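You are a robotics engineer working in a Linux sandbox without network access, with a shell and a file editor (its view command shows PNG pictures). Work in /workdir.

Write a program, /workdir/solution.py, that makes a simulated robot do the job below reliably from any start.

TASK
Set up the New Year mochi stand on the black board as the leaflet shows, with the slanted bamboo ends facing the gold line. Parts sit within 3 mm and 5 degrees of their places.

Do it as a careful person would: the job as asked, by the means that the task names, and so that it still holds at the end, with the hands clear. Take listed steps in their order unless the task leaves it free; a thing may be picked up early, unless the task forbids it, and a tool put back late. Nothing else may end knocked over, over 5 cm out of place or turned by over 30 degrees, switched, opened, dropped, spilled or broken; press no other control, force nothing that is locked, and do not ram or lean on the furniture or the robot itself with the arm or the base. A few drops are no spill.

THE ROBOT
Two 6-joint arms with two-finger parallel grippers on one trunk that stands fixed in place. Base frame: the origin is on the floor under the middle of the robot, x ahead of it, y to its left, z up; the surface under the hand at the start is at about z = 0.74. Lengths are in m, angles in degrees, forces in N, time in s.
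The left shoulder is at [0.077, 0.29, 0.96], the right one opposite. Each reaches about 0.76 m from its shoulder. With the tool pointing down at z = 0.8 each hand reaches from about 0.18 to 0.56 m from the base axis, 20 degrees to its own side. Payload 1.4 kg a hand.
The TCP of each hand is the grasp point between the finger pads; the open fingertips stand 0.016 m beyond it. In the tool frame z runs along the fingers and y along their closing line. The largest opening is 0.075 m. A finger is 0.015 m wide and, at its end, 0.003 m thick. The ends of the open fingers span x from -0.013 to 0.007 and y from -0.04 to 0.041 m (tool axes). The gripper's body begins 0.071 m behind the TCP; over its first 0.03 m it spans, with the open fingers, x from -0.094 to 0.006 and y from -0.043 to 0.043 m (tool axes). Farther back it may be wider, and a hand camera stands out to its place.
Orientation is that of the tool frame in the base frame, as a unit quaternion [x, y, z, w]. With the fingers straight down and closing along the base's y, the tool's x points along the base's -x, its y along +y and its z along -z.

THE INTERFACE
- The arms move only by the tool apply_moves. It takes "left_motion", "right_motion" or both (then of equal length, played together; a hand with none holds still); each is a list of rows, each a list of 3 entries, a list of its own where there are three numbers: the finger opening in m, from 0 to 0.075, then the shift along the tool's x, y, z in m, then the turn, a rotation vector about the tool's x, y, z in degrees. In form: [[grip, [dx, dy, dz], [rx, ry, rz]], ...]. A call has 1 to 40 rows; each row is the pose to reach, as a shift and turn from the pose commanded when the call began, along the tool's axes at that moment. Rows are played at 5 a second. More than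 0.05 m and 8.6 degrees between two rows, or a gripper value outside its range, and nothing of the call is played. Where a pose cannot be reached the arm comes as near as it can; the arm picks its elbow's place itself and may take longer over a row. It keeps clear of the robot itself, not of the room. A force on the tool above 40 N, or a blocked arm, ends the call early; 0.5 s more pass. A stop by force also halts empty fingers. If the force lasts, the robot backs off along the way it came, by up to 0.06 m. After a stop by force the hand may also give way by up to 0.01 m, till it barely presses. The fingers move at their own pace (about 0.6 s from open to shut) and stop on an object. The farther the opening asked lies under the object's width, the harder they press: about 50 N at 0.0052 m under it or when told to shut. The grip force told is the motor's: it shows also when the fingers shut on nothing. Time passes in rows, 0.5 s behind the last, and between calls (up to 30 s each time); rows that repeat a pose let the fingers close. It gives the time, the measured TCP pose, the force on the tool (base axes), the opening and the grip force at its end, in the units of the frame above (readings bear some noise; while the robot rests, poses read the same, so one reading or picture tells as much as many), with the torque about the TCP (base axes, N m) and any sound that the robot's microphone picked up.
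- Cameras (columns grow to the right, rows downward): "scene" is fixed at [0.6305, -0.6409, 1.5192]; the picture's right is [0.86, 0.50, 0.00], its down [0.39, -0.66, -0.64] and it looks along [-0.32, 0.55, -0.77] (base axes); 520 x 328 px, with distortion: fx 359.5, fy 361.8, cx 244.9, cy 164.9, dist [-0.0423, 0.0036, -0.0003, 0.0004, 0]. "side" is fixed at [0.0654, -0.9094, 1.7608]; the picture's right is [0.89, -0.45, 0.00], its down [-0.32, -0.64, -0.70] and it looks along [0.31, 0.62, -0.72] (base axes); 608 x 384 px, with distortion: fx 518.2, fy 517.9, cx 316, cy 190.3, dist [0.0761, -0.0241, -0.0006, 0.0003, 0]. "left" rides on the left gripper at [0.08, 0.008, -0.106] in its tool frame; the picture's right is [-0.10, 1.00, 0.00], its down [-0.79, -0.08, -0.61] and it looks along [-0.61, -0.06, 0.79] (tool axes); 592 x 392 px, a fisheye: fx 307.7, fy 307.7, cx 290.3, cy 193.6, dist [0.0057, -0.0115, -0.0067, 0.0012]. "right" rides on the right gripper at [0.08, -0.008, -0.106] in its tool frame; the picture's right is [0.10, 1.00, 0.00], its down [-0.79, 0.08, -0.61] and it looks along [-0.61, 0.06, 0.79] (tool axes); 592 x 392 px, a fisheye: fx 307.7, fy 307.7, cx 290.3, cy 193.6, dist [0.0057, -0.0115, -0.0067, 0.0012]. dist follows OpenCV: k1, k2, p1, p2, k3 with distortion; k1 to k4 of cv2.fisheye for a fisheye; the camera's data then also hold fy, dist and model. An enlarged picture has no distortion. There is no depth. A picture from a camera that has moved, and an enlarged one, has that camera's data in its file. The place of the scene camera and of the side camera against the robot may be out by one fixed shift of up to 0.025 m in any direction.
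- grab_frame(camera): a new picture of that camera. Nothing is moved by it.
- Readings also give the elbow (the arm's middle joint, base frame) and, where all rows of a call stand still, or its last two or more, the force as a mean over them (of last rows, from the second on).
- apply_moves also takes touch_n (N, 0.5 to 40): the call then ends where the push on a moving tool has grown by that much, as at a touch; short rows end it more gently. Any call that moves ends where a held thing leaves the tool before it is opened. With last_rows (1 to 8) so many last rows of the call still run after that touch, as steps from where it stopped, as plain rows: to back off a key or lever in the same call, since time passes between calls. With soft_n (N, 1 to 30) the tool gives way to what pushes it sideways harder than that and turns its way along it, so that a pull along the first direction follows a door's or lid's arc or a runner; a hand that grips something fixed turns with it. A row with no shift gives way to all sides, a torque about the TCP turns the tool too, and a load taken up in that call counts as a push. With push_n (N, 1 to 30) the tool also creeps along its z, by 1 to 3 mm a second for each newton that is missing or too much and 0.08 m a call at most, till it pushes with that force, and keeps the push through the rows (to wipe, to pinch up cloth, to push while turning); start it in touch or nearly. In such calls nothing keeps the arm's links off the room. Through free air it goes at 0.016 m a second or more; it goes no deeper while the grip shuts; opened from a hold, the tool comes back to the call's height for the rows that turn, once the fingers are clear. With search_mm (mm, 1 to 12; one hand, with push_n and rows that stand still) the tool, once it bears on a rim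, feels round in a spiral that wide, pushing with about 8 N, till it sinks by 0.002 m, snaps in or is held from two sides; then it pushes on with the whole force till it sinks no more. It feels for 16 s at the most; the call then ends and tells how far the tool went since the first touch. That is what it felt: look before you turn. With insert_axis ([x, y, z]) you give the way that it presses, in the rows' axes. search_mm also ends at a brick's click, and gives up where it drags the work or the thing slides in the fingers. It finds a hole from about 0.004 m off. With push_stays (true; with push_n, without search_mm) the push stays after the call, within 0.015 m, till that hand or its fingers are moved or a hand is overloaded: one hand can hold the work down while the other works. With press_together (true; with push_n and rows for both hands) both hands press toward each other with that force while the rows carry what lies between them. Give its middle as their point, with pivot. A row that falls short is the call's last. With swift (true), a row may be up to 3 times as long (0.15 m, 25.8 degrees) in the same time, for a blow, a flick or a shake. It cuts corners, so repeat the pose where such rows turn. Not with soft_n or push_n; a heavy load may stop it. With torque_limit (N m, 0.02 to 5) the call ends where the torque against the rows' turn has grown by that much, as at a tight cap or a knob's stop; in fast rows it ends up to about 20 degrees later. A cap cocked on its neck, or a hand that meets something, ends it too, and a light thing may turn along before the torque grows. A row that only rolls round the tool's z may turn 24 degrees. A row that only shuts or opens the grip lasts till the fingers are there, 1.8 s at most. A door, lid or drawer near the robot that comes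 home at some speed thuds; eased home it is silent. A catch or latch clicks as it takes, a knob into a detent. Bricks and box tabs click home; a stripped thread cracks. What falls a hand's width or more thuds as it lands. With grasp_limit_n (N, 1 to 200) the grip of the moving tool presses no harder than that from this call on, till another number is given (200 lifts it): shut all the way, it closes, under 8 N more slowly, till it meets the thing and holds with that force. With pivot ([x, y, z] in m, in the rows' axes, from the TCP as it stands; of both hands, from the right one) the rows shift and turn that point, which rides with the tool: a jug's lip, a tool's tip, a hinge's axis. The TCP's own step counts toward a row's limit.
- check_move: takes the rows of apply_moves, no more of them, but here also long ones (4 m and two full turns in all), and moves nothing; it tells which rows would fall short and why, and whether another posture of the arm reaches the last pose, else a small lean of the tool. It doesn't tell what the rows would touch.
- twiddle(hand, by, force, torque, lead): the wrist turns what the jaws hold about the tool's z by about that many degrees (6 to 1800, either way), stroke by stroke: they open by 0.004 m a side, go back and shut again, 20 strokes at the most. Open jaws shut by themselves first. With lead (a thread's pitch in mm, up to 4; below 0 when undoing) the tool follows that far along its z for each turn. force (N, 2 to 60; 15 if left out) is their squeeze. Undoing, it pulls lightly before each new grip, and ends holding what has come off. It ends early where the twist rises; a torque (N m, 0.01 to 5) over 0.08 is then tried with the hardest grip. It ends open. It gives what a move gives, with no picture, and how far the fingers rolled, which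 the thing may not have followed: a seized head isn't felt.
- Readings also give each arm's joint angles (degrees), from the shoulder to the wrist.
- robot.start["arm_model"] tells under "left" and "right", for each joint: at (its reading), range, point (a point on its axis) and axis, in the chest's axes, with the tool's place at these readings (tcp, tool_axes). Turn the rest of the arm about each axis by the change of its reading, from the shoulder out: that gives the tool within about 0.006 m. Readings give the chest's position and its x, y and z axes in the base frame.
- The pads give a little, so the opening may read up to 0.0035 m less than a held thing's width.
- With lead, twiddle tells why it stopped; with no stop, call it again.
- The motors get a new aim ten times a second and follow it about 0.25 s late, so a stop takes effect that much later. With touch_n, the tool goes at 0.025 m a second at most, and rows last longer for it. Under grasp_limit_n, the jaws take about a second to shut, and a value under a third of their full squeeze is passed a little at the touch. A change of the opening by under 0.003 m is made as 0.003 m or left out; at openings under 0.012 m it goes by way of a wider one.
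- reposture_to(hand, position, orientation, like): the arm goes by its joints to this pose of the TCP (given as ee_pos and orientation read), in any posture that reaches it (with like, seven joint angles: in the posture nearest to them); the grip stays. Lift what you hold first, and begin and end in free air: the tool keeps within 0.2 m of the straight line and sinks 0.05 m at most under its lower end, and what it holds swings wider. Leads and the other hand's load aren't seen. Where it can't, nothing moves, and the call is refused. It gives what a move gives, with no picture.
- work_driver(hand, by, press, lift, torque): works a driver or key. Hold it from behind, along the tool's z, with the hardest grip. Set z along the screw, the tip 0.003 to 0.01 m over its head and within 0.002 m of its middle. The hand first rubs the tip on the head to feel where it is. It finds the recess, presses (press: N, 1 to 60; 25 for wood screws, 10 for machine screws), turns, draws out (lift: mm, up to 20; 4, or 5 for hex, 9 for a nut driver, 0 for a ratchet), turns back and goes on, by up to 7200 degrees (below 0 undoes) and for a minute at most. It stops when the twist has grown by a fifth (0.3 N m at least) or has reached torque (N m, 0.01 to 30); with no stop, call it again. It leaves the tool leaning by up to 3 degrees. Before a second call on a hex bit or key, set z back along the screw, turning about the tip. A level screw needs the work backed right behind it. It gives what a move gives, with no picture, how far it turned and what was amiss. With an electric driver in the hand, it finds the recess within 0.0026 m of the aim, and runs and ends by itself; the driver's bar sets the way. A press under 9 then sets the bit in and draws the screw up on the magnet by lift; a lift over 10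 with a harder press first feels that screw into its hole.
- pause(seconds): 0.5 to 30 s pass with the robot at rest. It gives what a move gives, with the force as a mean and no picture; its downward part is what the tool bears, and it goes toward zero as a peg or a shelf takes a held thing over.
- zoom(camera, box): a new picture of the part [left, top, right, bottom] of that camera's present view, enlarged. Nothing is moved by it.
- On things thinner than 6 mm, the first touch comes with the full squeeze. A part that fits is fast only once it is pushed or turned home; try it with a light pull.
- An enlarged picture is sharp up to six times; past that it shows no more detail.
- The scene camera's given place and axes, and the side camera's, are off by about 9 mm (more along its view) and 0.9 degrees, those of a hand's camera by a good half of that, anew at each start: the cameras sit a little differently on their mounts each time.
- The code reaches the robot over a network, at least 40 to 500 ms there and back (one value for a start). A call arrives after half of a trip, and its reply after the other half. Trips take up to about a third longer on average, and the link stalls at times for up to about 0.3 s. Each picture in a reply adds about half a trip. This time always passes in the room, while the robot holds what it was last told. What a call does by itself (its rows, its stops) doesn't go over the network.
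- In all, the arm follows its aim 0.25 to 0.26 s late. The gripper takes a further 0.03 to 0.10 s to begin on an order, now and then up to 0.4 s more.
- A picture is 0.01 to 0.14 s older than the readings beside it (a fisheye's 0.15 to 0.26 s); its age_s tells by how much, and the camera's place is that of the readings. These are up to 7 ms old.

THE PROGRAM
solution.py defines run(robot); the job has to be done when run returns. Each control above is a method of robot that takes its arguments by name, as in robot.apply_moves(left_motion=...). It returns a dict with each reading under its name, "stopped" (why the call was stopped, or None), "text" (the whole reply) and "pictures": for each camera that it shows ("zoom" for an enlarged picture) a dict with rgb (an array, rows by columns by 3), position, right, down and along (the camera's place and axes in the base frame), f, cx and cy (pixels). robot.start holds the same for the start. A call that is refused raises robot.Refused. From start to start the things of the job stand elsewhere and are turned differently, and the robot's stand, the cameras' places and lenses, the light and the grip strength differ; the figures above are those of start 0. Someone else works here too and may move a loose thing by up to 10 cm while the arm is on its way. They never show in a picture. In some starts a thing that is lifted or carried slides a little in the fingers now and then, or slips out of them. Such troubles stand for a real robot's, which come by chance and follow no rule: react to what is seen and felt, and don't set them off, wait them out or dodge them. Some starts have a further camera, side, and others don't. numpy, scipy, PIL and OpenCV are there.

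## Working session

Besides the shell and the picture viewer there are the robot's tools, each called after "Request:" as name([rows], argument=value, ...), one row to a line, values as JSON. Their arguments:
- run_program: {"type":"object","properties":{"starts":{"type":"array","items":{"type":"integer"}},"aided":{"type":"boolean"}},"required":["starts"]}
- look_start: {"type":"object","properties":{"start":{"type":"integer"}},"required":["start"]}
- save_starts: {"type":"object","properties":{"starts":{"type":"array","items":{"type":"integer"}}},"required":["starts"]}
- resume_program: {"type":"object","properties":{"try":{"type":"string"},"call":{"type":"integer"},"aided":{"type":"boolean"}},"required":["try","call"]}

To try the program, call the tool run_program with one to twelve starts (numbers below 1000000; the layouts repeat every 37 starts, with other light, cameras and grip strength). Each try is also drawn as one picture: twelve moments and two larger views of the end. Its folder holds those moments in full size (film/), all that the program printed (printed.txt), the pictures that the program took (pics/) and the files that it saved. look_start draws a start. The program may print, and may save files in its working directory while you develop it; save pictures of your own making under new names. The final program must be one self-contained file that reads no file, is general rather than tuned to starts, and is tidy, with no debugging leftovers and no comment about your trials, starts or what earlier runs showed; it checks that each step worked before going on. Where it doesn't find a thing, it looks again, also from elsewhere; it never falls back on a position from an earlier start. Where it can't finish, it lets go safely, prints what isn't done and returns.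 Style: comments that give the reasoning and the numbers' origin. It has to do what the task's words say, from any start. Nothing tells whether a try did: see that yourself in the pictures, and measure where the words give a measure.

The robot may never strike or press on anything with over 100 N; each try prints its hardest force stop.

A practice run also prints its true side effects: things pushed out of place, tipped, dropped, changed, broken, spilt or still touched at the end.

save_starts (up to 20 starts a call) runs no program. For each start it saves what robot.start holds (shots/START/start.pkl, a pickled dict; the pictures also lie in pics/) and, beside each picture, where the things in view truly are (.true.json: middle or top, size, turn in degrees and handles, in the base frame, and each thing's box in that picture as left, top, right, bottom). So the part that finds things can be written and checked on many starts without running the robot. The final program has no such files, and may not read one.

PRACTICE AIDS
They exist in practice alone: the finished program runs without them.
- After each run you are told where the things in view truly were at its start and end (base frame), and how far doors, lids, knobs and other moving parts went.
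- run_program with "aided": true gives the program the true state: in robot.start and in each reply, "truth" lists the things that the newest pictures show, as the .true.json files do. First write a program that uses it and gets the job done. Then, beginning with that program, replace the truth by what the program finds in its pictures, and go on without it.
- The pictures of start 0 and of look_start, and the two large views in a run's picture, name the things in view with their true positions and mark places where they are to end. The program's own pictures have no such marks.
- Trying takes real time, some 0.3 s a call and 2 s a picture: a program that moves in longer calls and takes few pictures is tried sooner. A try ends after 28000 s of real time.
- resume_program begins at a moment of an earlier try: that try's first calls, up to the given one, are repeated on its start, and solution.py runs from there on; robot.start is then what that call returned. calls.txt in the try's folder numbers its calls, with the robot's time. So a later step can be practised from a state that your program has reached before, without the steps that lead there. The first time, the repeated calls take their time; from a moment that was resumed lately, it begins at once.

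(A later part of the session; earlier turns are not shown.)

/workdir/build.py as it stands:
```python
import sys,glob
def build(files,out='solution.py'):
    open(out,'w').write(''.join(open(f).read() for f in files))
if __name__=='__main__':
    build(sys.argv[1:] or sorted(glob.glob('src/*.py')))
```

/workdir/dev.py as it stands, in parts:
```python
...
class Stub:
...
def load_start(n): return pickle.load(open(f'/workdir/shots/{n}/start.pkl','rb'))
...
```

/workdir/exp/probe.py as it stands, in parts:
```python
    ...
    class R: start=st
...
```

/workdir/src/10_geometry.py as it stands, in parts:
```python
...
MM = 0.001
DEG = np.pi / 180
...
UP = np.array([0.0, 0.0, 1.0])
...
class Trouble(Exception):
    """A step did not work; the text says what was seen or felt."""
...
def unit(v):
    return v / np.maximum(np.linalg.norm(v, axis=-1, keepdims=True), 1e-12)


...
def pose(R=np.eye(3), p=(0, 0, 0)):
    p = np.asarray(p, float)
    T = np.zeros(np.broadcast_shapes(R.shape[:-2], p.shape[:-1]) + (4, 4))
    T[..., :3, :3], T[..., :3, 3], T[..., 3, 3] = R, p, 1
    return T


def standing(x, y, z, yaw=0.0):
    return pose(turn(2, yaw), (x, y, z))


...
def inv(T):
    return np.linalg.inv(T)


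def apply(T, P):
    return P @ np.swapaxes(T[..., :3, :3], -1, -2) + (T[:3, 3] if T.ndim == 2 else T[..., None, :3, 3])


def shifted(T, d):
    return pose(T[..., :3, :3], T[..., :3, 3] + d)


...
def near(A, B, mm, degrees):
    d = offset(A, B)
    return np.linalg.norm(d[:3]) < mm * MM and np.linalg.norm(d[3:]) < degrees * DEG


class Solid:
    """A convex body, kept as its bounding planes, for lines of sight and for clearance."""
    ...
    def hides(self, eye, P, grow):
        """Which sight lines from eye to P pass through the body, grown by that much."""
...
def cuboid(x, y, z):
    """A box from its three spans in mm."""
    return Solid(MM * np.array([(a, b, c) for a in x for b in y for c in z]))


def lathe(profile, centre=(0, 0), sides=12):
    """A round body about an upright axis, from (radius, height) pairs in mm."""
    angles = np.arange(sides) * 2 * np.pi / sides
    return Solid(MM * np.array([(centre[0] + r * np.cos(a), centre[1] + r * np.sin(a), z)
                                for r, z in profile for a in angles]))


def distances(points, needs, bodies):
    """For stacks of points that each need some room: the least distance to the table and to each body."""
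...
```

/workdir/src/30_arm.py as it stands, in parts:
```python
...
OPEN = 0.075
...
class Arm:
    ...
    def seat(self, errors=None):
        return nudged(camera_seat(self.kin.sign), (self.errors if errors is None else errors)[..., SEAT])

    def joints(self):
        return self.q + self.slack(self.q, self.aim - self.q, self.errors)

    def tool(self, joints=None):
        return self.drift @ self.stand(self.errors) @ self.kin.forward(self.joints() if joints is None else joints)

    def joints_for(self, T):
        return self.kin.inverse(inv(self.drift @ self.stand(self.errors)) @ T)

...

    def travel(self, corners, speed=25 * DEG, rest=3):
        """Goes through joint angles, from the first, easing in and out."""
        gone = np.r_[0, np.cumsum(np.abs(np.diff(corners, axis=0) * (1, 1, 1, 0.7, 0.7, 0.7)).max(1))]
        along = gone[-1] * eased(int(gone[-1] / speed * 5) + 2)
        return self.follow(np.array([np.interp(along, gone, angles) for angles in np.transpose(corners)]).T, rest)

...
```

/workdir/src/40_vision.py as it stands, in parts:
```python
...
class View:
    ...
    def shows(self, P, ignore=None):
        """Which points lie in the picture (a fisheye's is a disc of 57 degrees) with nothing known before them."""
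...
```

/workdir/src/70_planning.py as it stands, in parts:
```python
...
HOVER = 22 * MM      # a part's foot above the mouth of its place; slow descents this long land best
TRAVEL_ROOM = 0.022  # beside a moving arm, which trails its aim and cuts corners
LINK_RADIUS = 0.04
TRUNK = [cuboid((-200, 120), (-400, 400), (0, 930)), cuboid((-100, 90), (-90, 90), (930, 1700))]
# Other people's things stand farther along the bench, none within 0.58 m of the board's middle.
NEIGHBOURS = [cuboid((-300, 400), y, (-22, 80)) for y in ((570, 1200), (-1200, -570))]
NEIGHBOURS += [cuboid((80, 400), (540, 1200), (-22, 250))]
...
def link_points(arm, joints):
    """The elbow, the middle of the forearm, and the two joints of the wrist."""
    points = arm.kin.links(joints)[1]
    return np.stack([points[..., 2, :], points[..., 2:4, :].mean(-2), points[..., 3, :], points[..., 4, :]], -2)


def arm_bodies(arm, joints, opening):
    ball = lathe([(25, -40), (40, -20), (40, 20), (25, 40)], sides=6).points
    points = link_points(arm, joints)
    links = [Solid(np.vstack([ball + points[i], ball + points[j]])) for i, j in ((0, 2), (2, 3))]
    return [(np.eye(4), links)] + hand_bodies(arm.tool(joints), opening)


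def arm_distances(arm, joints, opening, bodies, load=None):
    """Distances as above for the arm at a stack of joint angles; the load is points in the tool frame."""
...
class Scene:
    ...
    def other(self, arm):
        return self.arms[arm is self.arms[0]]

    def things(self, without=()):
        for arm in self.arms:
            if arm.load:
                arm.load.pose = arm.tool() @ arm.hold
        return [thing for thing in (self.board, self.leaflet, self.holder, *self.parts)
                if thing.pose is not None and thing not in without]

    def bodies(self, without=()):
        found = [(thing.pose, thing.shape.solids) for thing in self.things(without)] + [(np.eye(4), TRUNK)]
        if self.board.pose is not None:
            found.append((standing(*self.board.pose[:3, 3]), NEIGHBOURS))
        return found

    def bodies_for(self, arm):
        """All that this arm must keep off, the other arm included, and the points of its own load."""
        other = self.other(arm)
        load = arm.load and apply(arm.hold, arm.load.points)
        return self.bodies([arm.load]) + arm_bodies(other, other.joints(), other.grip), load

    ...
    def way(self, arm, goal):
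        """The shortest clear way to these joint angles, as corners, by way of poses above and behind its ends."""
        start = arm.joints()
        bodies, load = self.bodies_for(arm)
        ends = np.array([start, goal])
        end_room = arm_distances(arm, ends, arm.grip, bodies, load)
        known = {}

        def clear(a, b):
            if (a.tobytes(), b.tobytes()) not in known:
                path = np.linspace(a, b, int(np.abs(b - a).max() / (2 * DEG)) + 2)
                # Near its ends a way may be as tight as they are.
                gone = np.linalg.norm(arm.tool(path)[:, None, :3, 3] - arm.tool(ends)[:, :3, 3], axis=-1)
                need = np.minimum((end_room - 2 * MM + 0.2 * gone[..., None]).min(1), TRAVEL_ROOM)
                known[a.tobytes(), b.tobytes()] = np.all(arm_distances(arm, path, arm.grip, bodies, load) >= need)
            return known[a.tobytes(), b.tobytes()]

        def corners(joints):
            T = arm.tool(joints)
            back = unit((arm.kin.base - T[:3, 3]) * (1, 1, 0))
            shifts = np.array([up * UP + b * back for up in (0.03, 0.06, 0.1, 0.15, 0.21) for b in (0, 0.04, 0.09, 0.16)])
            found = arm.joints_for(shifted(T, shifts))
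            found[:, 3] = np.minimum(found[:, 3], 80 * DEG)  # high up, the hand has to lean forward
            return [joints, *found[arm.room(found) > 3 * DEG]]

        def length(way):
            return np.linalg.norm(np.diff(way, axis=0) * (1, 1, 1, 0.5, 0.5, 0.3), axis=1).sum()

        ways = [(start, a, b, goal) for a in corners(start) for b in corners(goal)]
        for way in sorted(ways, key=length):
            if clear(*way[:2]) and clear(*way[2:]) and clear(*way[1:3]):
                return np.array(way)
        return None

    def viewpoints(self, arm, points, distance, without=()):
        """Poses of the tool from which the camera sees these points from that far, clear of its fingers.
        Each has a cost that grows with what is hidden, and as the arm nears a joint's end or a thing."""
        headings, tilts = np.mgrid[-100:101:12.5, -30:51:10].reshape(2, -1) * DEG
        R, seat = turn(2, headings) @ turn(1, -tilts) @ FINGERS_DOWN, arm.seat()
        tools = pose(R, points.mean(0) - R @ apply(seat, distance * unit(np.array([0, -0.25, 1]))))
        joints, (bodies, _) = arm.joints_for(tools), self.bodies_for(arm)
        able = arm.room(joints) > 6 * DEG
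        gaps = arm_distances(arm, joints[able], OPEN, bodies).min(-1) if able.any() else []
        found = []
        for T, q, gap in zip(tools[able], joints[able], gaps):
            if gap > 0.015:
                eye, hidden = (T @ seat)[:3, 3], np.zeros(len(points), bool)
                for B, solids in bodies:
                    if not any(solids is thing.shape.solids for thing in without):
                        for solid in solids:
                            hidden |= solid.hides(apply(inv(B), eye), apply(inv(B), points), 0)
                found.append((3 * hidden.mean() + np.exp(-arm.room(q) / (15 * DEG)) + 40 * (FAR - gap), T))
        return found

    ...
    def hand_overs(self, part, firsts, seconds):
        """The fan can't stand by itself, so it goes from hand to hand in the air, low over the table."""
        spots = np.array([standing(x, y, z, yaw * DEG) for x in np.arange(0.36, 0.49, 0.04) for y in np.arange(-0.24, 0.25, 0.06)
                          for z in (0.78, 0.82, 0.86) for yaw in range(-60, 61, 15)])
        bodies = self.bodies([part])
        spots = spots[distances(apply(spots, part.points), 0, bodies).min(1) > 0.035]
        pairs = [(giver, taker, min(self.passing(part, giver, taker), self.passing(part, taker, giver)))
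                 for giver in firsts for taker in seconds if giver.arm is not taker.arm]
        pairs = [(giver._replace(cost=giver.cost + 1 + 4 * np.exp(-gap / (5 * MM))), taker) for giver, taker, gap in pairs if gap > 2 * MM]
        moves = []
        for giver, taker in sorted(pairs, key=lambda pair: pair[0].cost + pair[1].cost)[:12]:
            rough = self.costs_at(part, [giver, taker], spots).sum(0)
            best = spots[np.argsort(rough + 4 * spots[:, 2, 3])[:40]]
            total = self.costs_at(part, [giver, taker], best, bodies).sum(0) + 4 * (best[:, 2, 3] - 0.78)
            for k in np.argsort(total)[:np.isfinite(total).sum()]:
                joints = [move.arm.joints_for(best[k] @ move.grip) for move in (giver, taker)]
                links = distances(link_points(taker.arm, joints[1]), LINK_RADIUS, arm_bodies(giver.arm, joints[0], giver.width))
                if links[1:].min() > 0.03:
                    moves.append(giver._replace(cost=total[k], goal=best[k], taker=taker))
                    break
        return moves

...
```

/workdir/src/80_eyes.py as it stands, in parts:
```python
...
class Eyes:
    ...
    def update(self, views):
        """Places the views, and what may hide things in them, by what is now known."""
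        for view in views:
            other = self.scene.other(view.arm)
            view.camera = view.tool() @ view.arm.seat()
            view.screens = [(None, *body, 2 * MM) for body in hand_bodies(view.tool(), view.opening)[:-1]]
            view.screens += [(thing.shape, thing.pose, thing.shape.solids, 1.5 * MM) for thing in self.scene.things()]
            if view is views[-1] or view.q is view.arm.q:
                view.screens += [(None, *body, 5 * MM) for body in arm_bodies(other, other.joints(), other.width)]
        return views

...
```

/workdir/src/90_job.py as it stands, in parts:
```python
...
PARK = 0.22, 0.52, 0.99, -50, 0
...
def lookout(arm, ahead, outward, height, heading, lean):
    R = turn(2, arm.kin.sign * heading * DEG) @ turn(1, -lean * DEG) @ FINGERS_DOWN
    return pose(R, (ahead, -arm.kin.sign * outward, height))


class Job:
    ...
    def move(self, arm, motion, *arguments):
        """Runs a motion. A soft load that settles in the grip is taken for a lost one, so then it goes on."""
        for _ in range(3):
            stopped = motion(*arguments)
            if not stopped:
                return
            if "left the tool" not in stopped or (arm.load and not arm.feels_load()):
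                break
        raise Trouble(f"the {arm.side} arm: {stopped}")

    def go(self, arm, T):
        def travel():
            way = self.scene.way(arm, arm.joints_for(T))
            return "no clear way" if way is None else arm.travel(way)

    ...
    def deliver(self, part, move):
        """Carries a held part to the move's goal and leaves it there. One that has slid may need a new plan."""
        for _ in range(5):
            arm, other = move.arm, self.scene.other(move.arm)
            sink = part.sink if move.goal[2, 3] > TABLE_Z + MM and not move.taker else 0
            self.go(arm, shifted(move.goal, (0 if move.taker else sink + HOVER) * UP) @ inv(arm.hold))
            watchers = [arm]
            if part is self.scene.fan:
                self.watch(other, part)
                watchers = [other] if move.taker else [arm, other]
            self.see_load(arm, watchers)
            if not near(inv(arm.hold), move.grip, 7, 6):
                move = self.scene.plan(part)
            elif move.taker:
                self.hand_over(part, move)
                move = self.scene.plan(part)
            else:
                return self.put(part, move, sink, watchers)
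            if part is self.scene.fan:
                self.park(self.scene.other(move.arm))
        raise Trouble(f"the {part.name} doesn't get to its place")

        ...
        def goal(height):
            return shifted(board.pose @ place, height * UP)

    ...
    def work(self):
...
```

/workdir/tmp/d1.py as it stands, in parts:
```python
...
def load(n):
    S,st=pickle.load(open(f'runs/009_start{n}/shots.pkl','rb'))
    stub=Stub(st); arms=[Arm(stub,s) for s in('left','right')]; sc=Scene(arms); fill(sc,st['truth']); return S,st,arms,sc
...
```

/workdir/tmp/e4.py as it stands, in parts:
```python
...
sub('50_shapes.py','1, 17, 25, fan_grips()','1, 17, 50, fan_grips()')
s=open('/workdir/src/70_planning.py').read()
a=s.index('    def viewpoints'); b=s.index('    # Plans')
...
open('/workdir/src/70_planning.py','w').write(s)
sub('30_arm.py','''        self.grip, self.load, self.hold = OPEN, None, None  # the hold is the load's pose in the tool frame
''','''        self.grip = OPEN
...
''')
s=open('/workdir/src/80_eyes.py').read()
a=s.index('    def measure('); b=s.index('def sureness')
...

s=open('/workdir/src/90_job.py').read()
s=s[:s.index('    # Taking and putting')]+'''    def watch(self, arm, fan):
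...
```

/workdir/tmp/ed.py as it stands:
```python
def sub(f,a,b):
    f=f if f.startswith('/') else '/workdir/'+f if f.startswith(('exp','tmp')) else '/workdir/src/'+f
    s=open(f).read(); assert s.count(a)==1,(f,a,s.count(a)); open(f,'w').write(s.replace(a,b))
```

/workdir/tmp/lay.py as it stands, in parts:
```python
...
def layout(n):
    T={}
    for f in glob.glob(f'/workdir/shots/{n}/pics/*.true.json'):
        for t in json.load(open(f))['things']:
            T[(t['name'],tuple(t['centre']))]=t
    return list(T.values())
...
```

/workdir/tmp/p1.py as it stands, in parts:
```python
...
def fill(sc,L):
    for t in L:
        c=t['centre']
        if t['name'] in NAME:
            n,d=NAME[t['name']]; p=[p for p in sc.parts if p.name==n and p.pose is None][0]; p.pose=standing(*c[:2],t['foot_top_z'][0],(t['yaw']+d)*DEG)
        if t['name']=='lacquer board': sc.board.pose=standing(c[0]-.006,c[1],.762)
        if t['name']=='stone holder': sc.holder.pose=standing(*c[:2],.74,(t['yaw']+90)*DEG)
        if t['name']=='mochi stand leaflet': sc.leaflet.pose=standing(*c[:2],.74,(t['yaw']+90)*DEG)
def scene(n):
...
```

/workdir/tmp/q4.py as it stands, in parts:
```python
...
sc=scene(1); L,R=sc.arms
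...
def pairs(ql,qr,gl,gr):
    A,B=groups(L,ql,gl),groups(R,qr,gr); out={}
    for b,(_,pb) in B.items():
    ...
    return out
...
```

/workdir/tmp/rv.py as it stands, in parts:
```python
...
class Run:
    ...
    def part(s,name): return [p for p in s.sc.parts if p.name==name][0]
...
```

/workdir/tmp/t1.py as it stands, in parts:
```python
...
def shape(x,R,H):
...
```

```bash
cd /workdir; cat > tmp/e5.py <<'E'
from ed import sub
sub('70_planning.py','''LINK_RADIUS = 0.04
TRUNK = [cuboid((-200, 120), (-400, 400), (0, 930)), cuboid((-100, 90), (-90, 90), (930, 1700))]''','''LINK_RADIUS = 0.04
# The controller keeps this far from the axes of the other upper arm, forearm and wrist, as check_move shows.
LINK_GUARDS = 0.14, 0.11, 0.095
TRUNK = [cuboid((-200, 145), (-400, 400), (0, 930)), cuboid((-100, 115), (-100, 100), (930, 1700))]''')
sub('70_planning.py','''def arm_bodies(arm, joints, opening):
    ball = lathe([(25, -40), (40, -20), (40, 20), (25, 40)], sides=6).points
    points = link_points(arm, joints)
    links = [Solid(np.vstack([ball + points[i], ball + points[j]])) for i, j in ((0, 2), (2, 3))]
''','''def arm_bodies(arm, joints, opening, radii=LINK_GUARDS):
    ball = lathe([(450, -1000), (1050, -420), (1050, 420), (450, 1000)], sides=8).points
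    points = arm.kin.links(joints)[1]
    links = [Solid(np.vstack([radius * ball + points[i], radius * ball + points[i + 1]])) for i, radius in enumerate(radii, 1)]
''')
sub('80_eyes.py','arm_bodies(other, other.joints(), other.width)]','arm_bodies(other, other.joints(), other.width, [LINK_RADIUS] * 3)]')
sub('70_planning.py','''        def clear(a, b):
            if (a.tobytes(), b.tobytes()) not in known:
                path = np.linspace(a, b, int(np.abs(b - a).max() / (2 * DEG)) + 2)
                # Near its ends a way may be as tight as they are.
                gone = np.linalg.norm(arm.tool(path)[:, None, :3, 3] - arm.tool(ends)[:, :3, 3], axis=-1)
                need = np.minimum((end_room - 2 * MM + 0.2 * gone[..., None]).min(1), TRAVEL_ROOM)
                known[a.tobytes(), b.tobytes()] = np.all(arm_distances(arm, path, arm.grip, bodies, load) >= need)
            return known[a.tobytes(), b.tobytes()]
''','''        def clear(a, b, care):
            if (a.tobytes(), b.tobytes()) not in known:
                path = np.linspace(a, b, int(np.abs(b - a).max() / (2 * DEG)) + 2)
                gone = np.linalg.norm(arm.tool(path)[:, None, :3, 3] - arm.tool(ends)[:, :3, 3], axis=-1)
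                known[a.tobytes(), b.tobytes()] = gone[..., None], arm_distances(arm, path, arm.grip, bodies, load)
            gone, room = known[a.tobytes(), b.tobytes()]
            # Near its ends a way may be as tight as they are.
            return np.all(room >= np.minimum((end_room - 2 * MM + 0.2 * care ** 2 * gone).min(1), care * TRAVEL_ROOM))
''')
sub('70_planning.py','''        ways = [(start, a, b, goal) for a in corners(start) for b in corners(goal)]
        for way in sorted(ways, key=length):
            if clear(*way[:2]) and clear(*way[2:]) and clear(*way[1:3]):
                return np.array(way)
        return None
''','''        ways = sorted(((start, a, b, goal) for a in corners(start) for b in corners(goal)), key=length)
        for care, way in itertools.product((1, 0.5), ways):
            if clear(*way[:2], care) and clear(*way[2:], care) and clear(*way[1:3], care):
                return np.array(way), care * TRAVEL_SPEED
        return None
''')
sub('70_planning.py','''"""The shortest clear way to these joint angles, as corners, by way of poses above and behind its ends."""''','''"""The shortest clear way to these joint angles, by way of poses above and behind its ends: its corners
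        and its speed. Where no roomy way exists, one with half the room is taken at half the speed."""''')
sub('70_planning.py','LINK_RADIUS = 0.04\n','TRAVEL_SPEED = 25 * DEG\nLINK_RADIUS = 0.04\n')
sub('30_arm.py','def travel(self, corners, speed=25 * DEG, rest=3):','def travel(self, corners, speed, rest=3):')
sub('90_job.py','arm.travel(way)','arm.travel(*way)')
sub('90_job.py','''            self.go(arm, shifted(move.goal, (0 if move.taker else sink + HOVER) * UP) @ inv(arm.hold))
''','''            aside = 0.012 if sink and part is self.scene.fan else 0  # its slot is only 12 mm from the dish
            self.go(arm, move.goal @ pose(p=(aside, 0, 0 if move.taker else sink + HOVER)) @ inv(arm.hold))
''')
sub('70_planning.py','''                if links[1:].min() > 0.03:''','''                if links[1:].min() > 0.015:''')
E
python3 tmp/e5.py
cat > tmp/sim.py <<'E'
# the whole job with perfect arms and eyes: tests plans and ways
from q4 import *
def dry(n,jit=0,seed=0,verbose=False):
    job=Job(Stub(load_start(n))); sc=job.scene; fill(sc,layout(n)); out=[]; rng=np.random.default_rng(seed)
    if sc.leaflet.pose is None: sc.leaflet.pose=standing(sc.board.pose[0,3]+.25,sc.board.pose[1,3]+(.07 if n in(16,18) else -.03),.74)
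    if jit:
        for p in rng.choice(sc.parts,jit,replace=False):
            if p is sc.fan: continue
            for _ in range(50):
                a=rng.uniform(0,7); T=shifted(p.pose,rng.uniform(.03,.1)*np.array([np.cos(a),np.sin(a),0]))@standing(0,0,0,rng.uniform(-.5,.5))
                if distances(apply(T,p.points),0,sc.bodies([p]))[1:].min()>.015 and .3<T[0,3]<.69: p.pose=T; break
    lim={('fore','fore'):150,('fore','wrist'):135,('fore','roll'):125,('wrist','wrist'):118,('roll','wrist'):112,('fing','fore'):58,('fore','palm'):65,('fing','upper'):135,('palm','upper'):135,('cam','upper'):110,('fing','wrist'):52,('palm','wrist'):45,('cam','fore'):50,('cam','wrist'):30}
    tt=[0]
    def mk(a):
        a.errors=np.zeros(30)
        def follow(path,rest=0):
            if a.room(np.asarray(path)).min() < -3 * DEG: raise Trouble('reach')
            o=sc.other(a); tt[0]+=.2*(len(path)+rest)+.5
            if not near(o.tool(),lookout(o,*PARK),30,30):
                for q in np.asarray(path)[::-3]:
                    P=pairs(*((q,o.q,a.grip,o.grip) if a is job.arms[0] else (o.q,q,o.grip,a.grip)))
                    bad=[(k,round(P[k]/MM)) for k in lim if P[k]<lim[k]*MM]
                    if bad: out.append('GUARD%s'%bad); break
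            a.q=a.aim=np.array(path[-1]); a.width=a.grip if a.load is None else a.width
        def set_grip(o,rows=2,**k): a.grip=o; a.width=o if o else job.w
        a.follow=follow; a.set_grip=set_grip; a.astray=False; a.q=a.aim=a.joints_for(lookout(a,*PARK))
    for a in job.arms: mk(a)
    job.survey=lambda:None
    def look(arms,part,*a):
        sc.things(); return part.pose
    job.look=look
    g0=job.grasp
    def grasp(part,move): job.w=move.width-1*MM; g0(part,move)
    job.grasp=grasp; job.seated=lambda *a:True
    p0=sc.plan
    def plan(p,*a,**k):
        m=p0(p,*a,**k); out.append('%s%s%s %.1f'%(p.name[:3],'H' if m.taker else '*' if m.goal[2,3]<.7405 else '',m.arm.side[0],m.cost)); return m
    sc.plan=plan
    w0=sc.way
    def way(a,g):
        r=w0(a,g)
        if r is not None and r[1]<TRAVEL_SPEED: out.append('tight')
        return r
    sc.way=way
    wa=job.watch
    def watch(a,p): wa(a,p); out.append('face %.2f'%abs(unit(apply(p.pose,p.middle)-(a.tool()@a.seat())[:3,3])@p.pose[:3,0]))
    job.watch=watch
    t0=time.time()
    try: job.work()
    except Trouble as e: out.append('TROUBLE %s'%e)
    print(n,seed,'%.0fs/%.0fs'%(time.time()-t0,tt[0]),' | '.join(out),'OK' if all(p.done for p in sc.parts) else 'NOT DONE',flush=True)
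    return job
if __name__=='__main__':
    for a in sys.argv[1:]: dry(*map(int,a.split(':')))
E
export PYTHONPATH=$PYTHONPATH:/workdir/tmp; (timeout 560 python3 tmp/sim.py 0 1 2 3 4 5 6 7 8 9 > tmp/pa.txt 2>&1 &  timeout 560 python3 tmp/sim.py 10 11 12 13 14 15 16 17 18 19 > tmp/pb.txt 2>&1; wait); cat tmp/pa.txt tmp/pb.txt
```

```text
0 0 10s/129s pedl 0.3 | disr 0.1 | larr 1.0 | smar 0.7 | orar 0.8 | fanr 0.3 | TROUBLE the left hand can't get to a place to look from NOT DONE
1 0 7s/145s pedl 0.2 | disl 0.1 | larr 1.1 | smar 0.8 | oral 0.9 | fanHr 3.0 | TROUBLE the left hand can't get to a place to look from NOT DONE
2 0 8s/132s pedl 0.3 | disl 0.2 | larr 1.0 | smar 0.7 | orar 0.5 | fanHr 2.9 | TROUBLE the left hand can't get to a place to look from NOT DONE
3 0 11s/123s pedl 0.1 | disl 0.1 | larr 1.0 | smar 0.8 | orar 0.5 | fanr 0.3 | TROUBLE the left hand can't get to a place to look from NOT DONE
4 0 14s/220s pedr 0.2 | disl 0.2 | larr 1.0 | smar 0.7 | orar 0.7 | fanl 1.3 | face 0.68 | posl 1.3 | posr 1.3 OK
5 0 5s/131s pedr 0.2 | disl 0.4 | larr 1.0 | smar 0.7 | orar 2.0 | fanHr 4.2 | TROUBLE the left hand can't get to a place to look from NOT DONE
6 0 11s/245s pedl 0.8 | disl 0.1 | larr 1.1 | smar 0.8 | orar 0.6 | fanHr 3.0 | face 0.27 | fanl 0.4 | face 0.91 | posl 0.3 | posr 0.4 OK
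7 0 10s/131s pedl 0.2 | disl 0.1 | larr 1.0 | smar 0.7 | orar 1.3 | fanr 0.3 | TROUBLE the left hand can't get to a place to look from NOT DONE
8 0 10s/129s pedr 0.1 | disl 0.2 | larr 1.0 | smar 0.7 | orar 0.5 | fanr 0.4 | TROUBLE the left hand can't get to a place to look from NOT DONE
9 0 8s/135s pedl 0.2 | disl 0.1 | larr 1.1 | smar 0.7 | orar 0.5 | fanr 0.5 | TROUBLE the left hand can't get to a place to look from NOT DONE
10 0 10s/136s pedl 0.2 | disl 0.2 | larr 1.0 | smar 0.7 | orar 0.5 | fanr 0.7 | TROUBLE the left hand can't get to a place to look from NOT DONE
11 0 6s/128s pedl 0.2 | disl 0.1 | larr 1.1 | smar 0.7 | orar 0.6 | fanHr 2.8 | TROUBLE the left hand can't get to a place to look from NOT DONE
12 0 9s/139s pedl 0.1 | disl 0.1 | larr 1.1 | smal 0.7 | oral 0.7 | fanHr 3.0 | TROUBLE the left hand can't get to a place to look from NOT DONE
13 0 13s/134s pedl 0.2 | disl 0.1 | larr 1.0 | smar 0.7 | orar 0.6 | fanHr 3.9 | TROUBLE the left hand can't get to a place to look from NOT DONE
14 0 11s/142s pedr 0.1 | disl 0.1 | larr 1.8 | smar 0.7 | orar 0.5 | fanr 0.4 | TROUBLE the left hand can't get to a place to look from NOT DONE
15 0 4s/141s pedr 0.2 | disl 0.4 | larr 1.0 | smar 0.7 | orar 0.5 | fanHr 3.0 | TROUBLE the left hand can't get to a place to look from NOT DONE
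16 0 11s/143s pedl 0.2 | disl 0.1 | larr 1.5 | tight | smar 0.7 | orar 1.0 | fanr 0.4 | TROUBLE the left hand can't get to a place to look from NOT DONE
17 0 7s/130s pedl 0.2 | disl 0.1 | larr 1.1 | smar 0.7 | orar 0.8 | fanHr 2.9 | TROUBLE the left hand can't get to a place to look from NOT DONE
18 0 6s/144s pedl 0.2 | disl 0.2 | larr 1.1 | smal 0.7 | oral 0.6 | fanr 0.6 | TROUBLE the left hand can't get to a place to look from NOT DONE
19 0 15s/229s pedl 0.1 | disl 0.2 | larl 1.1 | smal 0.7 | oral 0.7 | fanl 0.9 | face 0.59 | posl 0.3 | pos*r 1.5 | posr 0.4 OK
```

```bash
cd /workdir; export PYTHONPATH=$PYTHONPATH:/workdir/tmp; cat > tmp/q9.py <<'E'
from sim import *
job=dry(int(sys.argv[1])); sc=job.scene; L,R=job.arms; fan=sc.fan
print(R.tool()[:3,3],np.round(R.q/DEG),fan.pose[:3,3])
points = apply(fan.pose, MM * np.array([(0, 0, z) for z in range(-20, 161, 20)] + [(0, 40, 132), (0, -40, 132)]))
P=[(cost - 3 * abs(unit(points.mean(0) - (T @ L.seat())[:3, 3]) @ fan.pose[:3, 0]),cost, T) for distance in (0.23, 0.3) for cost, T in sc.viewpoints(L, points, distance, [fan])]
print(len(P))
for c,c0,T in sorted(P,key=lambda p:p[0])[:25]:
    q=L.joints_for(T); print('%.2f %.2f'%(c,c0),T[:3,3],np.round(q/DEG),np.round(arm_distances(L,q[None],OPEN,sc.bodies_for(L)[0]).min()/MM),sc.way(L,q) is not None)
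E
python3 tmp/q9.py 0
```

```text
0 0 4s/129s pedl 0.3 | disr 0.1 | larr 1.0 | smar 0.7 | orar 0.8 | fanr 0.3 | TROUBLE the left hand can't get to a place to look from NOT DONE
[ 0.53  -0.126  0.923] [ 5. 48. 62. 66. 55. 96.] [ 0.53  -0.095  0.784]
29
-1.54 1.01 [ 0.391 -0.026  0.942] [ 50.  13. 110.   9. 109.  16.] 40.0 True
-1.37 1.41 [ 0.379 -0.058  0.942] [ 56.  21.  99.  20. 122.  32.] 30.0 True
-1.36 1.03 [ 0.405 -0.033  0.968] [ 47.  21.  88.  33. 104.  17.] 40.0 True
-1.29 0.77 [ 0.422 -0.007  0.968] [41. 18. 92. 29. 92.  3.] 40.0 True
-1.19 1.02 [0.409 0.002 0.942] [ 41.  10. 114.   6.  93.   2.] 40.0 True
-1.10 1.68 [ 0.444 -0.075  0.922] [ 51.  32.  86.  18. 118.  27.] 23.0 True
-1.06 0.70 [ 0.474 -0.027  0.922] [36. 26. 97.  7. 79. -9.] 35.0 True
-0.99 0.76 [0.433 0.026 0.942] [ 33.  12. 112.   7.  77. -11.] 40.0 True
-0.98 0.86 [ 0.438 -0.02   0.99 ] [40. 33. 62. 55. 91.  3.] 40.0 True
-0.96 0.27 [0.462 0.044 0.942] [ 25.  18. 103.  16.  62. -26.] 40.0 True
-0.95 1.61 [ 0.451 -0.057  0.922] [ 46.  28.  95.   9. 106.  14.] 25.0 True
-0.87 1.18 [ 0.47  -0.048  0.937] [41. 34. 77. 29. 92.  2.] 30.0 True
-0.86 0.77 [0.443 0.014 0.968] [ 34.  20.  90.  31.  80. -12.] 40.0 True
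-0.85 0.29 [0.469 0.03  0.968] [ 29.  25.  82.  38.  69. -27.] 40.0 True
-0.84 0.63 [ 0.456 -0.001  0.99 ] [ 36.  34.  59.  57.  83. -12.] 40.0 True
-0.74 1.47 [ 0.461 -0.041  0.922] [41. 26. 99.  6. 93.  2.] 29.0 True
-0.71 0.52 [ 0.49  -0.017  0.922] [ 31.  30.  90.  14.  66. -22.] 34.0 True
-0.56 0.45 [0.478 0.012 0.99 ] [ 32.  40.  49.  64.  75. -27.] 40.0 True
-0.51 1.63 [ 0.424 -0.041  0.99 ] [ 45.  35.  58.  58. 100.  17.] 21.0 True
-0.46 1.93 [ 0.461 -0.062  0.937] [ 45.  36.  74.  32. 102.  15.] 17.0 True
-0.38 0.76 [ 0.496 -0.027  0.937] [ 33.  38.  69.  37.  72. -23.] 28.0 True
-0.38 1.26 [ 0.482 -0.036  0.937] [ 37.  35.  75.  31.  82. -10.] 28.0 True
-0.34 0.29 [0.494 0.056 0.942] [ 20.  28.  87.  31.  51. -43.] 40.0 True
-0.25 0.34 [0.498 0.04  0.968] [ 24.  35.  65.  51.  60. -43.] 40.0 True
-0.18 0.45 [ 0.508 -0.01   0.922] [ 27.  37.  78.  27.  55. -36.] 36.0 True
```

```bash
cd /workdir; cat > tmp/e6.py <<'E'
from ed import sub
sub('70_planning.py','''    def things(self, without=()):
        for arm in self.arms:
            if arm.load:
                arm.load.pose = arm.tool() @ arm.hold
''','''    def carry_loads(self):
        for arm in self.arms:
            if arm.load:
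                arm.load.pose = arm.tool() @ arm.hold

    def things(self, without=()):
        self.carry_loads()
''')
sub('90_job.py','''            stopped = motion(*arguments)
''','''            stopped = motion(*arguments)
            self.scene.carry_loads()
''')
sub('70_planning.py','''    def viewpoints(self, arm, points, distance, without=()):''','''    def viewpoints(self, arm, points, distance, without=()):''')
sub('70_planning.py','''        found = []
        for T, q, gap in zip(tools[able], joints[able], gaps):
            if gap > 0.015:
                eye, hidden = (T @ seat)[:3, 3], np.zeros(len(points), bool)
                for B, solids in bodies:
                    if not any(solids is thing.shape.solids for thing in without):
                        for solid in solids:
                            hidden |= solid.hides(apply(inv(B), eye), apply(inv(B), points), 0)
''','''        other, found = self.other(arm), []
        screens = self.bodies(without) + arm_bodies(other, other.joints(), other.width, [LINK_RADIUS] * 3)
        for T, q, gap in zip(tools[able], joints[able], gaps):
            if gap > 0.015:
                eye = (T @ seat)[:3, 3]
                hidden = np.any([solid.hides(apply(inv(B), eye), apply(inv(B), points), 0) for B, solids in screens for solid in solids], 0)
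''')
E
python3 tmp/e6.py
export PYTHONPATH=$PYTHONPATH:/workdir/tmp; (timeout 560 python3 tmp/sim.py 0 1 2 3 4 5 6 7 8 9 > tmp/pa.txt 2>&1 &  timeout 560 python3 tmp/sim.py 10 11 12 13 14 15 16 17 18 19 > tmp/pb.txt 2>&1; wait); cat tmp/pa.txt tmp/pb.txt
```

```text
0 0 11s/205s pedl 0.3 | disr 0.1 | larr 1.0 | smar 0.7 | orar 0.8 | fanr 0.3 | face 0.85 | posl 0.5 | posr 0.3 OK
1 0 10s/256s pedl 0.2 | disl 0.1 | larr 1.1 | smar 0.8 | oral 0.9 | fanHr 3.0 | face 0.17 | fanl 0.4 | face 0.93 | posl 0.4 | posr 0.4 OK
2 0 9s/240s pedl 0.3 | disl 0.2 | larr 1.0 | smar 0.7 | orar 0.5 | fanHr 2.9 | face 0.68 | fanl 0.4 | face 0.93 | posl 0.7 | posr 0.4 OK
3 0 12s/201s pedl 0.1 | disl 0.1 | larr 1.0 | smar 0.8 | orar 0.5 | fanr 0.3 | face 0.85 | posl 0.4 | posr 0.9 OK
4 0 12s/222s pedr 0.2 | disl 0.2 | larr 1.0 | smar 0.7 | orar 0.7 | fanl 1.3 | face 0.93 | posl 1.3 | posr 1.3 OK
5 0 9s/265s pedr 0.2 | disl 0.4 | larr 1.0 | smar 0.7 | orar 2.0 | fanHr 4.2 | face 0.81 | fanl 1.0 | tight | face 0.93 | posl 0.5 | pos*r 1.5 | posr 0.4 OK
6 0 11s/245s pedl 0.8 | disl 0.1 | larr 1.1 | smar 0.8 | orar 0.6 | fanHr 3.0 | face 0.25 | fanl 0.4 | face 0.93 | posl 0.3 | posr 0.4 OK
7 0 17s/220s pedl 0.2 | disl 0.1 | larr 1.0 | smar 0.7 | orar 1.3 | fanr 0.3 | face 0.85 | posr 1.0 | posl 0.5 OK
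8 0 11s/209s pedr 0.1 | disl 0.2 | larr 1.0 | smar 0.7 | orar 0.5 | fanr 0.4 | face 0.85 | posl 0.4 | posr 0.4 OK
9 0 15s/216s pedl 0.2 | disl 0.1 | larr 1.1 | smar 0.7 | orar 0.5 | fanr 0.5 | face 0.93 | posr 0.4 | posr 1.2 OK
10 0 11s/218s pedl 0.2 | disl 0.2 | larr 1.0 | smar 0.7 | orar 0.5 | fanr 0.7 | face 0.93 | posl 0.4 | posr 0.5 OK
11 0 10s/261s pedl 0.2 | disl 0.1 | larr 1.1 | smar 0.7 | orar 0.6 | fanHr 2.8 | face 0.68 | fanl 0.4 | tight | face 0.93 | posl 0.4 | pos*r 1.5 | posr 0.4 OK
12 0 14s/280s pedl 0.1 | disl 0.1 | larr 1.1 | smal 0.7 | oral 0.7 | fanHr 3.0 | face 0.17 | fanl 0.4 | face 0.93 | posl 0.8 | pos*r 1.4 | posl 0.3 OK
13 0 13s/242s pedl 0.2 | disl 0.1 | larr 1.0 | smar 0.7 | orar 0.6 | fanHr 3.9 | face 0.68 | fanl 0.3 | face 0.93 | posl 0.4 | posr 1.9 OK
14 0 11s/224s pedr 0.1 | disl 0.1 | larr 1.8 | smar 0.7 | orar 0.5 | fanr 0.4 | face 0.85 | posl 0.7 | posr 0.3 OK
15 0 9s/270s pedr 0.2 | disl 0.4 | larr 1.0 | smar 0.7 | orar 0.5 | fanHr 3.0 | face 0.38 | fanl 1.0 | tight | face 0.93 | posl 0.4 | pos*r 1.5 | posr 0.4 OK
16 0 13s/221s pedl 0.2 | disl 0.1 | larr 1.5 | tight | smar 0.7 | orar 1.0 | fanr 0.4 | face 0.85 | posl 0.7 | posr 0.4 OK
17 0 13s/243s pedl 0.2 | disl 0.1 | larr 1.1 | smar 0.7 | orar 0.8 | fanHr 2.9 | face 0.83 | fanl 0.4 | face 0.93 | posr 0.8 | tight | posl 0.4 OK
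18 0 9s/244s pedl 0.2 | disl 0.2 | larr 1.1 | smal 0.7 | oral 0.6 | fanr 0.6 | face 0.93 | posl 0.4 | pos*r 1.7 | posr 0.4 OK
19 0 14s/231s pedl 0.1 | disl 0.2 | larl 1.1 | smal 0.7 | oral 0.7 | fanl 0.9 | face 0.85 | posl 0.3 | pos*r 1.5 | posr 0.4 OK
```

```bash
cd /workdir; python3 build.py src/*.py exp/hook.py
```

```text
(no output)
```

Request:
run_program(starts=[1,16,18,5], aided=true)

```text
start 1: the program ran to its end; ended at 455 s after 279 calls; force stops 0; side effects: none; picture: runs/020_start1/film.png
truly, at the start (base frame, m): wooden pedestal middle [0.379, 0.03, 0.764], turned 28.0 degrees; offering dish middle [0.535, 0.331, 0.753], turned 95.0 degrees; large round mochi middle [0.506, -0.322, 0.751], turned -127.0 degrees; small round mochi middle [0.472, -0.138, 0.749], turned -167.0 degrees; little orange middle [0.35, 0.127, 0.752], turned 64.0 degrees; paper fan middle [0.583, -0.207, 0.827], turned -90.0 degrees; bamboo posy middle [0.408, 0.388, 0.791], turned 28.0 degrees; bamboo posy middle [0.377, -0.094, 0.791], turned -167.0 degrees; teacup lid middle [0.37, -0.59, 0.755], turned 90.0 degrees; lacquer board middle [0.508, 0.055, 0.756], turned -90.0 degrees; blue teacup middle [0.34, -0.7, 0.773], turned 90.0 degrees; wooden saucer middle [0.47, -0.68, 0.748], turned 90.0 degrees; stone holder middle [0.584, -0.207, 0.757], turned -90.0 degrees
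truly, at the end (base frame, m): wooden pedestal middle [0.502, 0.056, 0.786], turned 0.0 degrees; offering dish middle [0.502, 0.055, 0.815], turned 91.0 degrees; large round mochi middle [0.502, 0.054, 0.825], turned -126.0 degrees; small round mochi middle [0.502, 0.054, 0.846], turned 158.0 degrees; little orange middle [0.501, 0.053, 0.868], turned -91.0 degrees; paper fan middle [0.568, 0.055, 0.825], turned -90.0 degrees; bamboo posy middle [0.503, 0.154, 0.806], turned -90.0 degrees; bamboo posy middle [0.503, -0.042, 0.806], turned -94.0 degrees; teacup lid middle [0.37, -0.59, 0.755], turned 90.0 degrees; blue teacup middle [0.34, -0.7, 0.773], turned 90.0 degrees; thumb nut middle [0.402, 0.685, 0.749], turned 90.0 degrees; wooden pusher middle [0.492, 0.665, 0.768], turned 90.0 degrees; thumb nut middle [0.402, 0.765, 0.749], turned 90.0 degrees; wooden saucer middle [0.47, -0.68, 0.748], turned 90.0 degrees; wooden pusher middle [0.492, 0.75, 0.768], turned 90.0 degrees

start 16: the program ran to its end; ended at 363 s after 223 calls; force stops 0; side effects: none; picture: runs/020_start16/film.png
truly, at the start (base frame, m): wooden pedestal middle [0.544, 0.346, 0.764], turned 9.0 degrees; offering dish middle [0.512, 0.191, 0.753], turned 0.0 degrees; large round mochi middle [0.659, -0.239, 0.751], turned -22.0 degrees; small round mochi middle [0.417, -0.443, 0.749], turned -168.0 degrees; little orange middle [0.334, -0.06, 0.752], turned 74.0 degrees; paper fan middle [0.448, -0.237, 0.827], turned -99.0 degrees; bamboo posy middle [0.385, 0.179, 0.791], turned 142.0 degrees; bamboo posy middle [0.531, -0.297, 0.791], turned -178.0 degrees; lacquer board middle [0.458, -0.045, 0.756], turned -90.0 degrees; teacup lid middle [0.32,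 -0.69, 0.755], turned 90.0 degrees; stone holder middle [0.45, -0.237, 0.757], turned -99.0 degrees; blue teacup middle [0.29, -0.8, 0.773], turned 90.0 degrees; mochi stand leaflet middle [0.704, 0.033, 0.873], turned -88.0 degrees
truly, at the end (base frame, m): wooden pedestal middle [0.452, -0.045, 0.786], turned 0.0 degrees; offering dish middle [0.452, -0.046, 0.815], turned 0.0 degrees; large round mochi middle [0.452, -0.047, 0.825], turned -76.0 degrees; small round mochi middle [0.452, -0.045, 0.846], turned -95.0 degrees; little orange middle [0.451, -0.046, 0.868], turned -92.0 degrees; paper fan middle [0.518, -0.045, 0.825], turned -91.0 degrees; bamboo posy middle [0.453, 0.052, 0.806], turned -91.0 degrees; bamboo posy middle [0.453, -0.143, 0.806], turned -92.0 degrees; thumb nut middle [0.352, 0.585, 0.749], turned 90.0 degrees; teacup lid middle [0.32, -0.69, 0.755], turned 90.0 degrees; thumb nut middle [0.352, 0.665, 0.749], turned 90.0 degrees; wooden pusher middle [0.442, 0.565, 0.768], turned 90.0 degrees; wooden pusher middle [0.442, 0.65, 0.768], turned 90.0 degrees; blue teacup middle [0.29, -0.8, 0.773], turned 90.0 degrees; wooden pusher middle [0.522, 0.615, 0.768], turned 90.0 degrees; wooden saucer middle [0.42, -0.78, 0.748], turned 90.0 degrees

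start 18: the program ran to its end; ended at 418 s after 266 calls; force stops 0; side effects: ny fan is still touched; picture: runs/020_start18/film.png
truly, at the start (base frame, m): wooden pedestal middle [0.371, 0.17, 0.764], turned -46.0 degrees; offering dish middle [0.525, 0.334, 0.753], turned 172.0 degrees; large round mochi middle [0.389, -0.184, 0.751], turned -148.0 degrees; small round mochi middle [0.371, -0.03, 0.749], turned -134.0 degrees; little orange middle [0.353, 0.073, 0.752], turned 137.0 degrees; paper fan middle [0.502, -0.196, 0.827], turned -116.0 degrees; bamboo posy middle [0.399, 0.39, 0.791], turned -81.0 degrees; bamboo posy middle [0.686, -0.258, 0.791], turned -18.0 degrees; lacquer board middle [0.508, 0.005, 0.756], turned -90.0 degrees; stone holder middle [0.503, -0.197, 0.757], turned -116.0 degrees
truly, at the end (base frame, m): wooden pedestal middle [0.502, 0.005, 0.786], turned 0.0 degrees; offering dish middle [0.501, 0.005, 0.815], turned 90.0 degrees; large round mochi middle [0.503, 0.004, 0.825], turned 160.0 degrees; small round mochi middle [0.501, 0.004, 0.846], turned -176.0 degrees; little orange middle [0.5, 0.005, 0.868], turned -87.0 degrees; paper fan middle [0.557, -0.007, 0.854], turned -95.0 degrees; bamboo posy middle [0.399, 0.39, 0.791], turned -81.0 degrees; bamboo posy middle [0.686, -0.258, 0.791], turned -18.0 degrees; lacquer board middle [0.508, 0.005, 0.756], turned -90.0 degrees; stone holder middle [0.503, -0.197, 0.757], turned -113.0 degrees; mochi stand leaflet middle [0.753, 0.11, 0.873], turned -103.0 degrees
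EXC <run_path>.Trouble: the fan isn't in the hand as it should be

start 5: the program ran to its end; ended at 190 s after 107 calls; force stops 0; side effects: ny stand is still touched; picture: runs/020_start5/film.png
truly, at the start (base frame, m): wooden pedestal middle [0.417, 0.002, 0.764], turned 52.0 degrees; offering dish middle [0.597, 0.229, 0.753], turned 51.0 degrees; large round mochi middle [0.454, -0.361, 0.751], turned 30.0 degrees; small round mochi middle [0.562, -0.477, 0.749], turned -130.0 degrees; little orange middle [0.459, -0.281, 0.752], turned 52.0 degrees; paper fan middle [0.696, -0.369, 0.827], turned -104.0 degrees; bamboo posy middle [0.482, 0.144, 0.791], turned -139.0 degrees; bamboo posy middle [0.598, -0.304, 0.791], turned 64.0 degrees; thumb nut middle [0.452, 0.535, 0.749], turned 90.0 degrees; lacquer board middle [0.558, -0.095, 0.756], turned -90.0 degrees; wooden pusher middle [0.542, 0.515, 0.768], turned 90.0 degrees; thumb nut middle [0.452, 0.615, 0.749], turned 90.0 degrees; wooden pusher middle [0.542, 0.6, 0.768], turned 90.0 degrees; wooden pusher middle [0.622, 0.565, 0.768], turned 90.0 degrees; stone holder middle [0.698, -0.369, 0.757], turned -104.0 degrees
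truly, at the end (base frame, m): wooden pedestal middle [0.552, -0.095, 0.786], turned 0.0 degrees; offering dish middle [0.551, -0.094, 0.84], turned 90.0 degrees; large round mochi middle [0.454, -0.361, 0.751], turned 30.0 degrees; small round mochi middle [0.562, -0.477, 0.749], turned -130.0 degrees; little orange middle [0.459, -0.281, 0.752], turned 52.0 degrees; paper fan middle [0.696, -0.369, 0.827], turned -104.0 degrees; bamboo posy middle [0.482, 0.144, 0.791], turned -139.0 degrees; bamboo posy middle [0.598, -0.304, 0.791], turned 64.0 degrees; lacquer board middle [0.558, -0.095, 0.756], turned -90.0 degrees; mochi stand leaflet middle [0.815, -0.033, 0.873], turned -82.0 degrees; stone holder middle [0.698, -0.369, 0.757], turned -104.0 degrees; teacup lid middle [0.42, -0.74, 0.755], turned 90.0 degrees; blue teacup middle [0.39, -0.85, 0.773], turned 90.0 degrees
EXC <run_path>.Trouble: the dish won't go into its place
```

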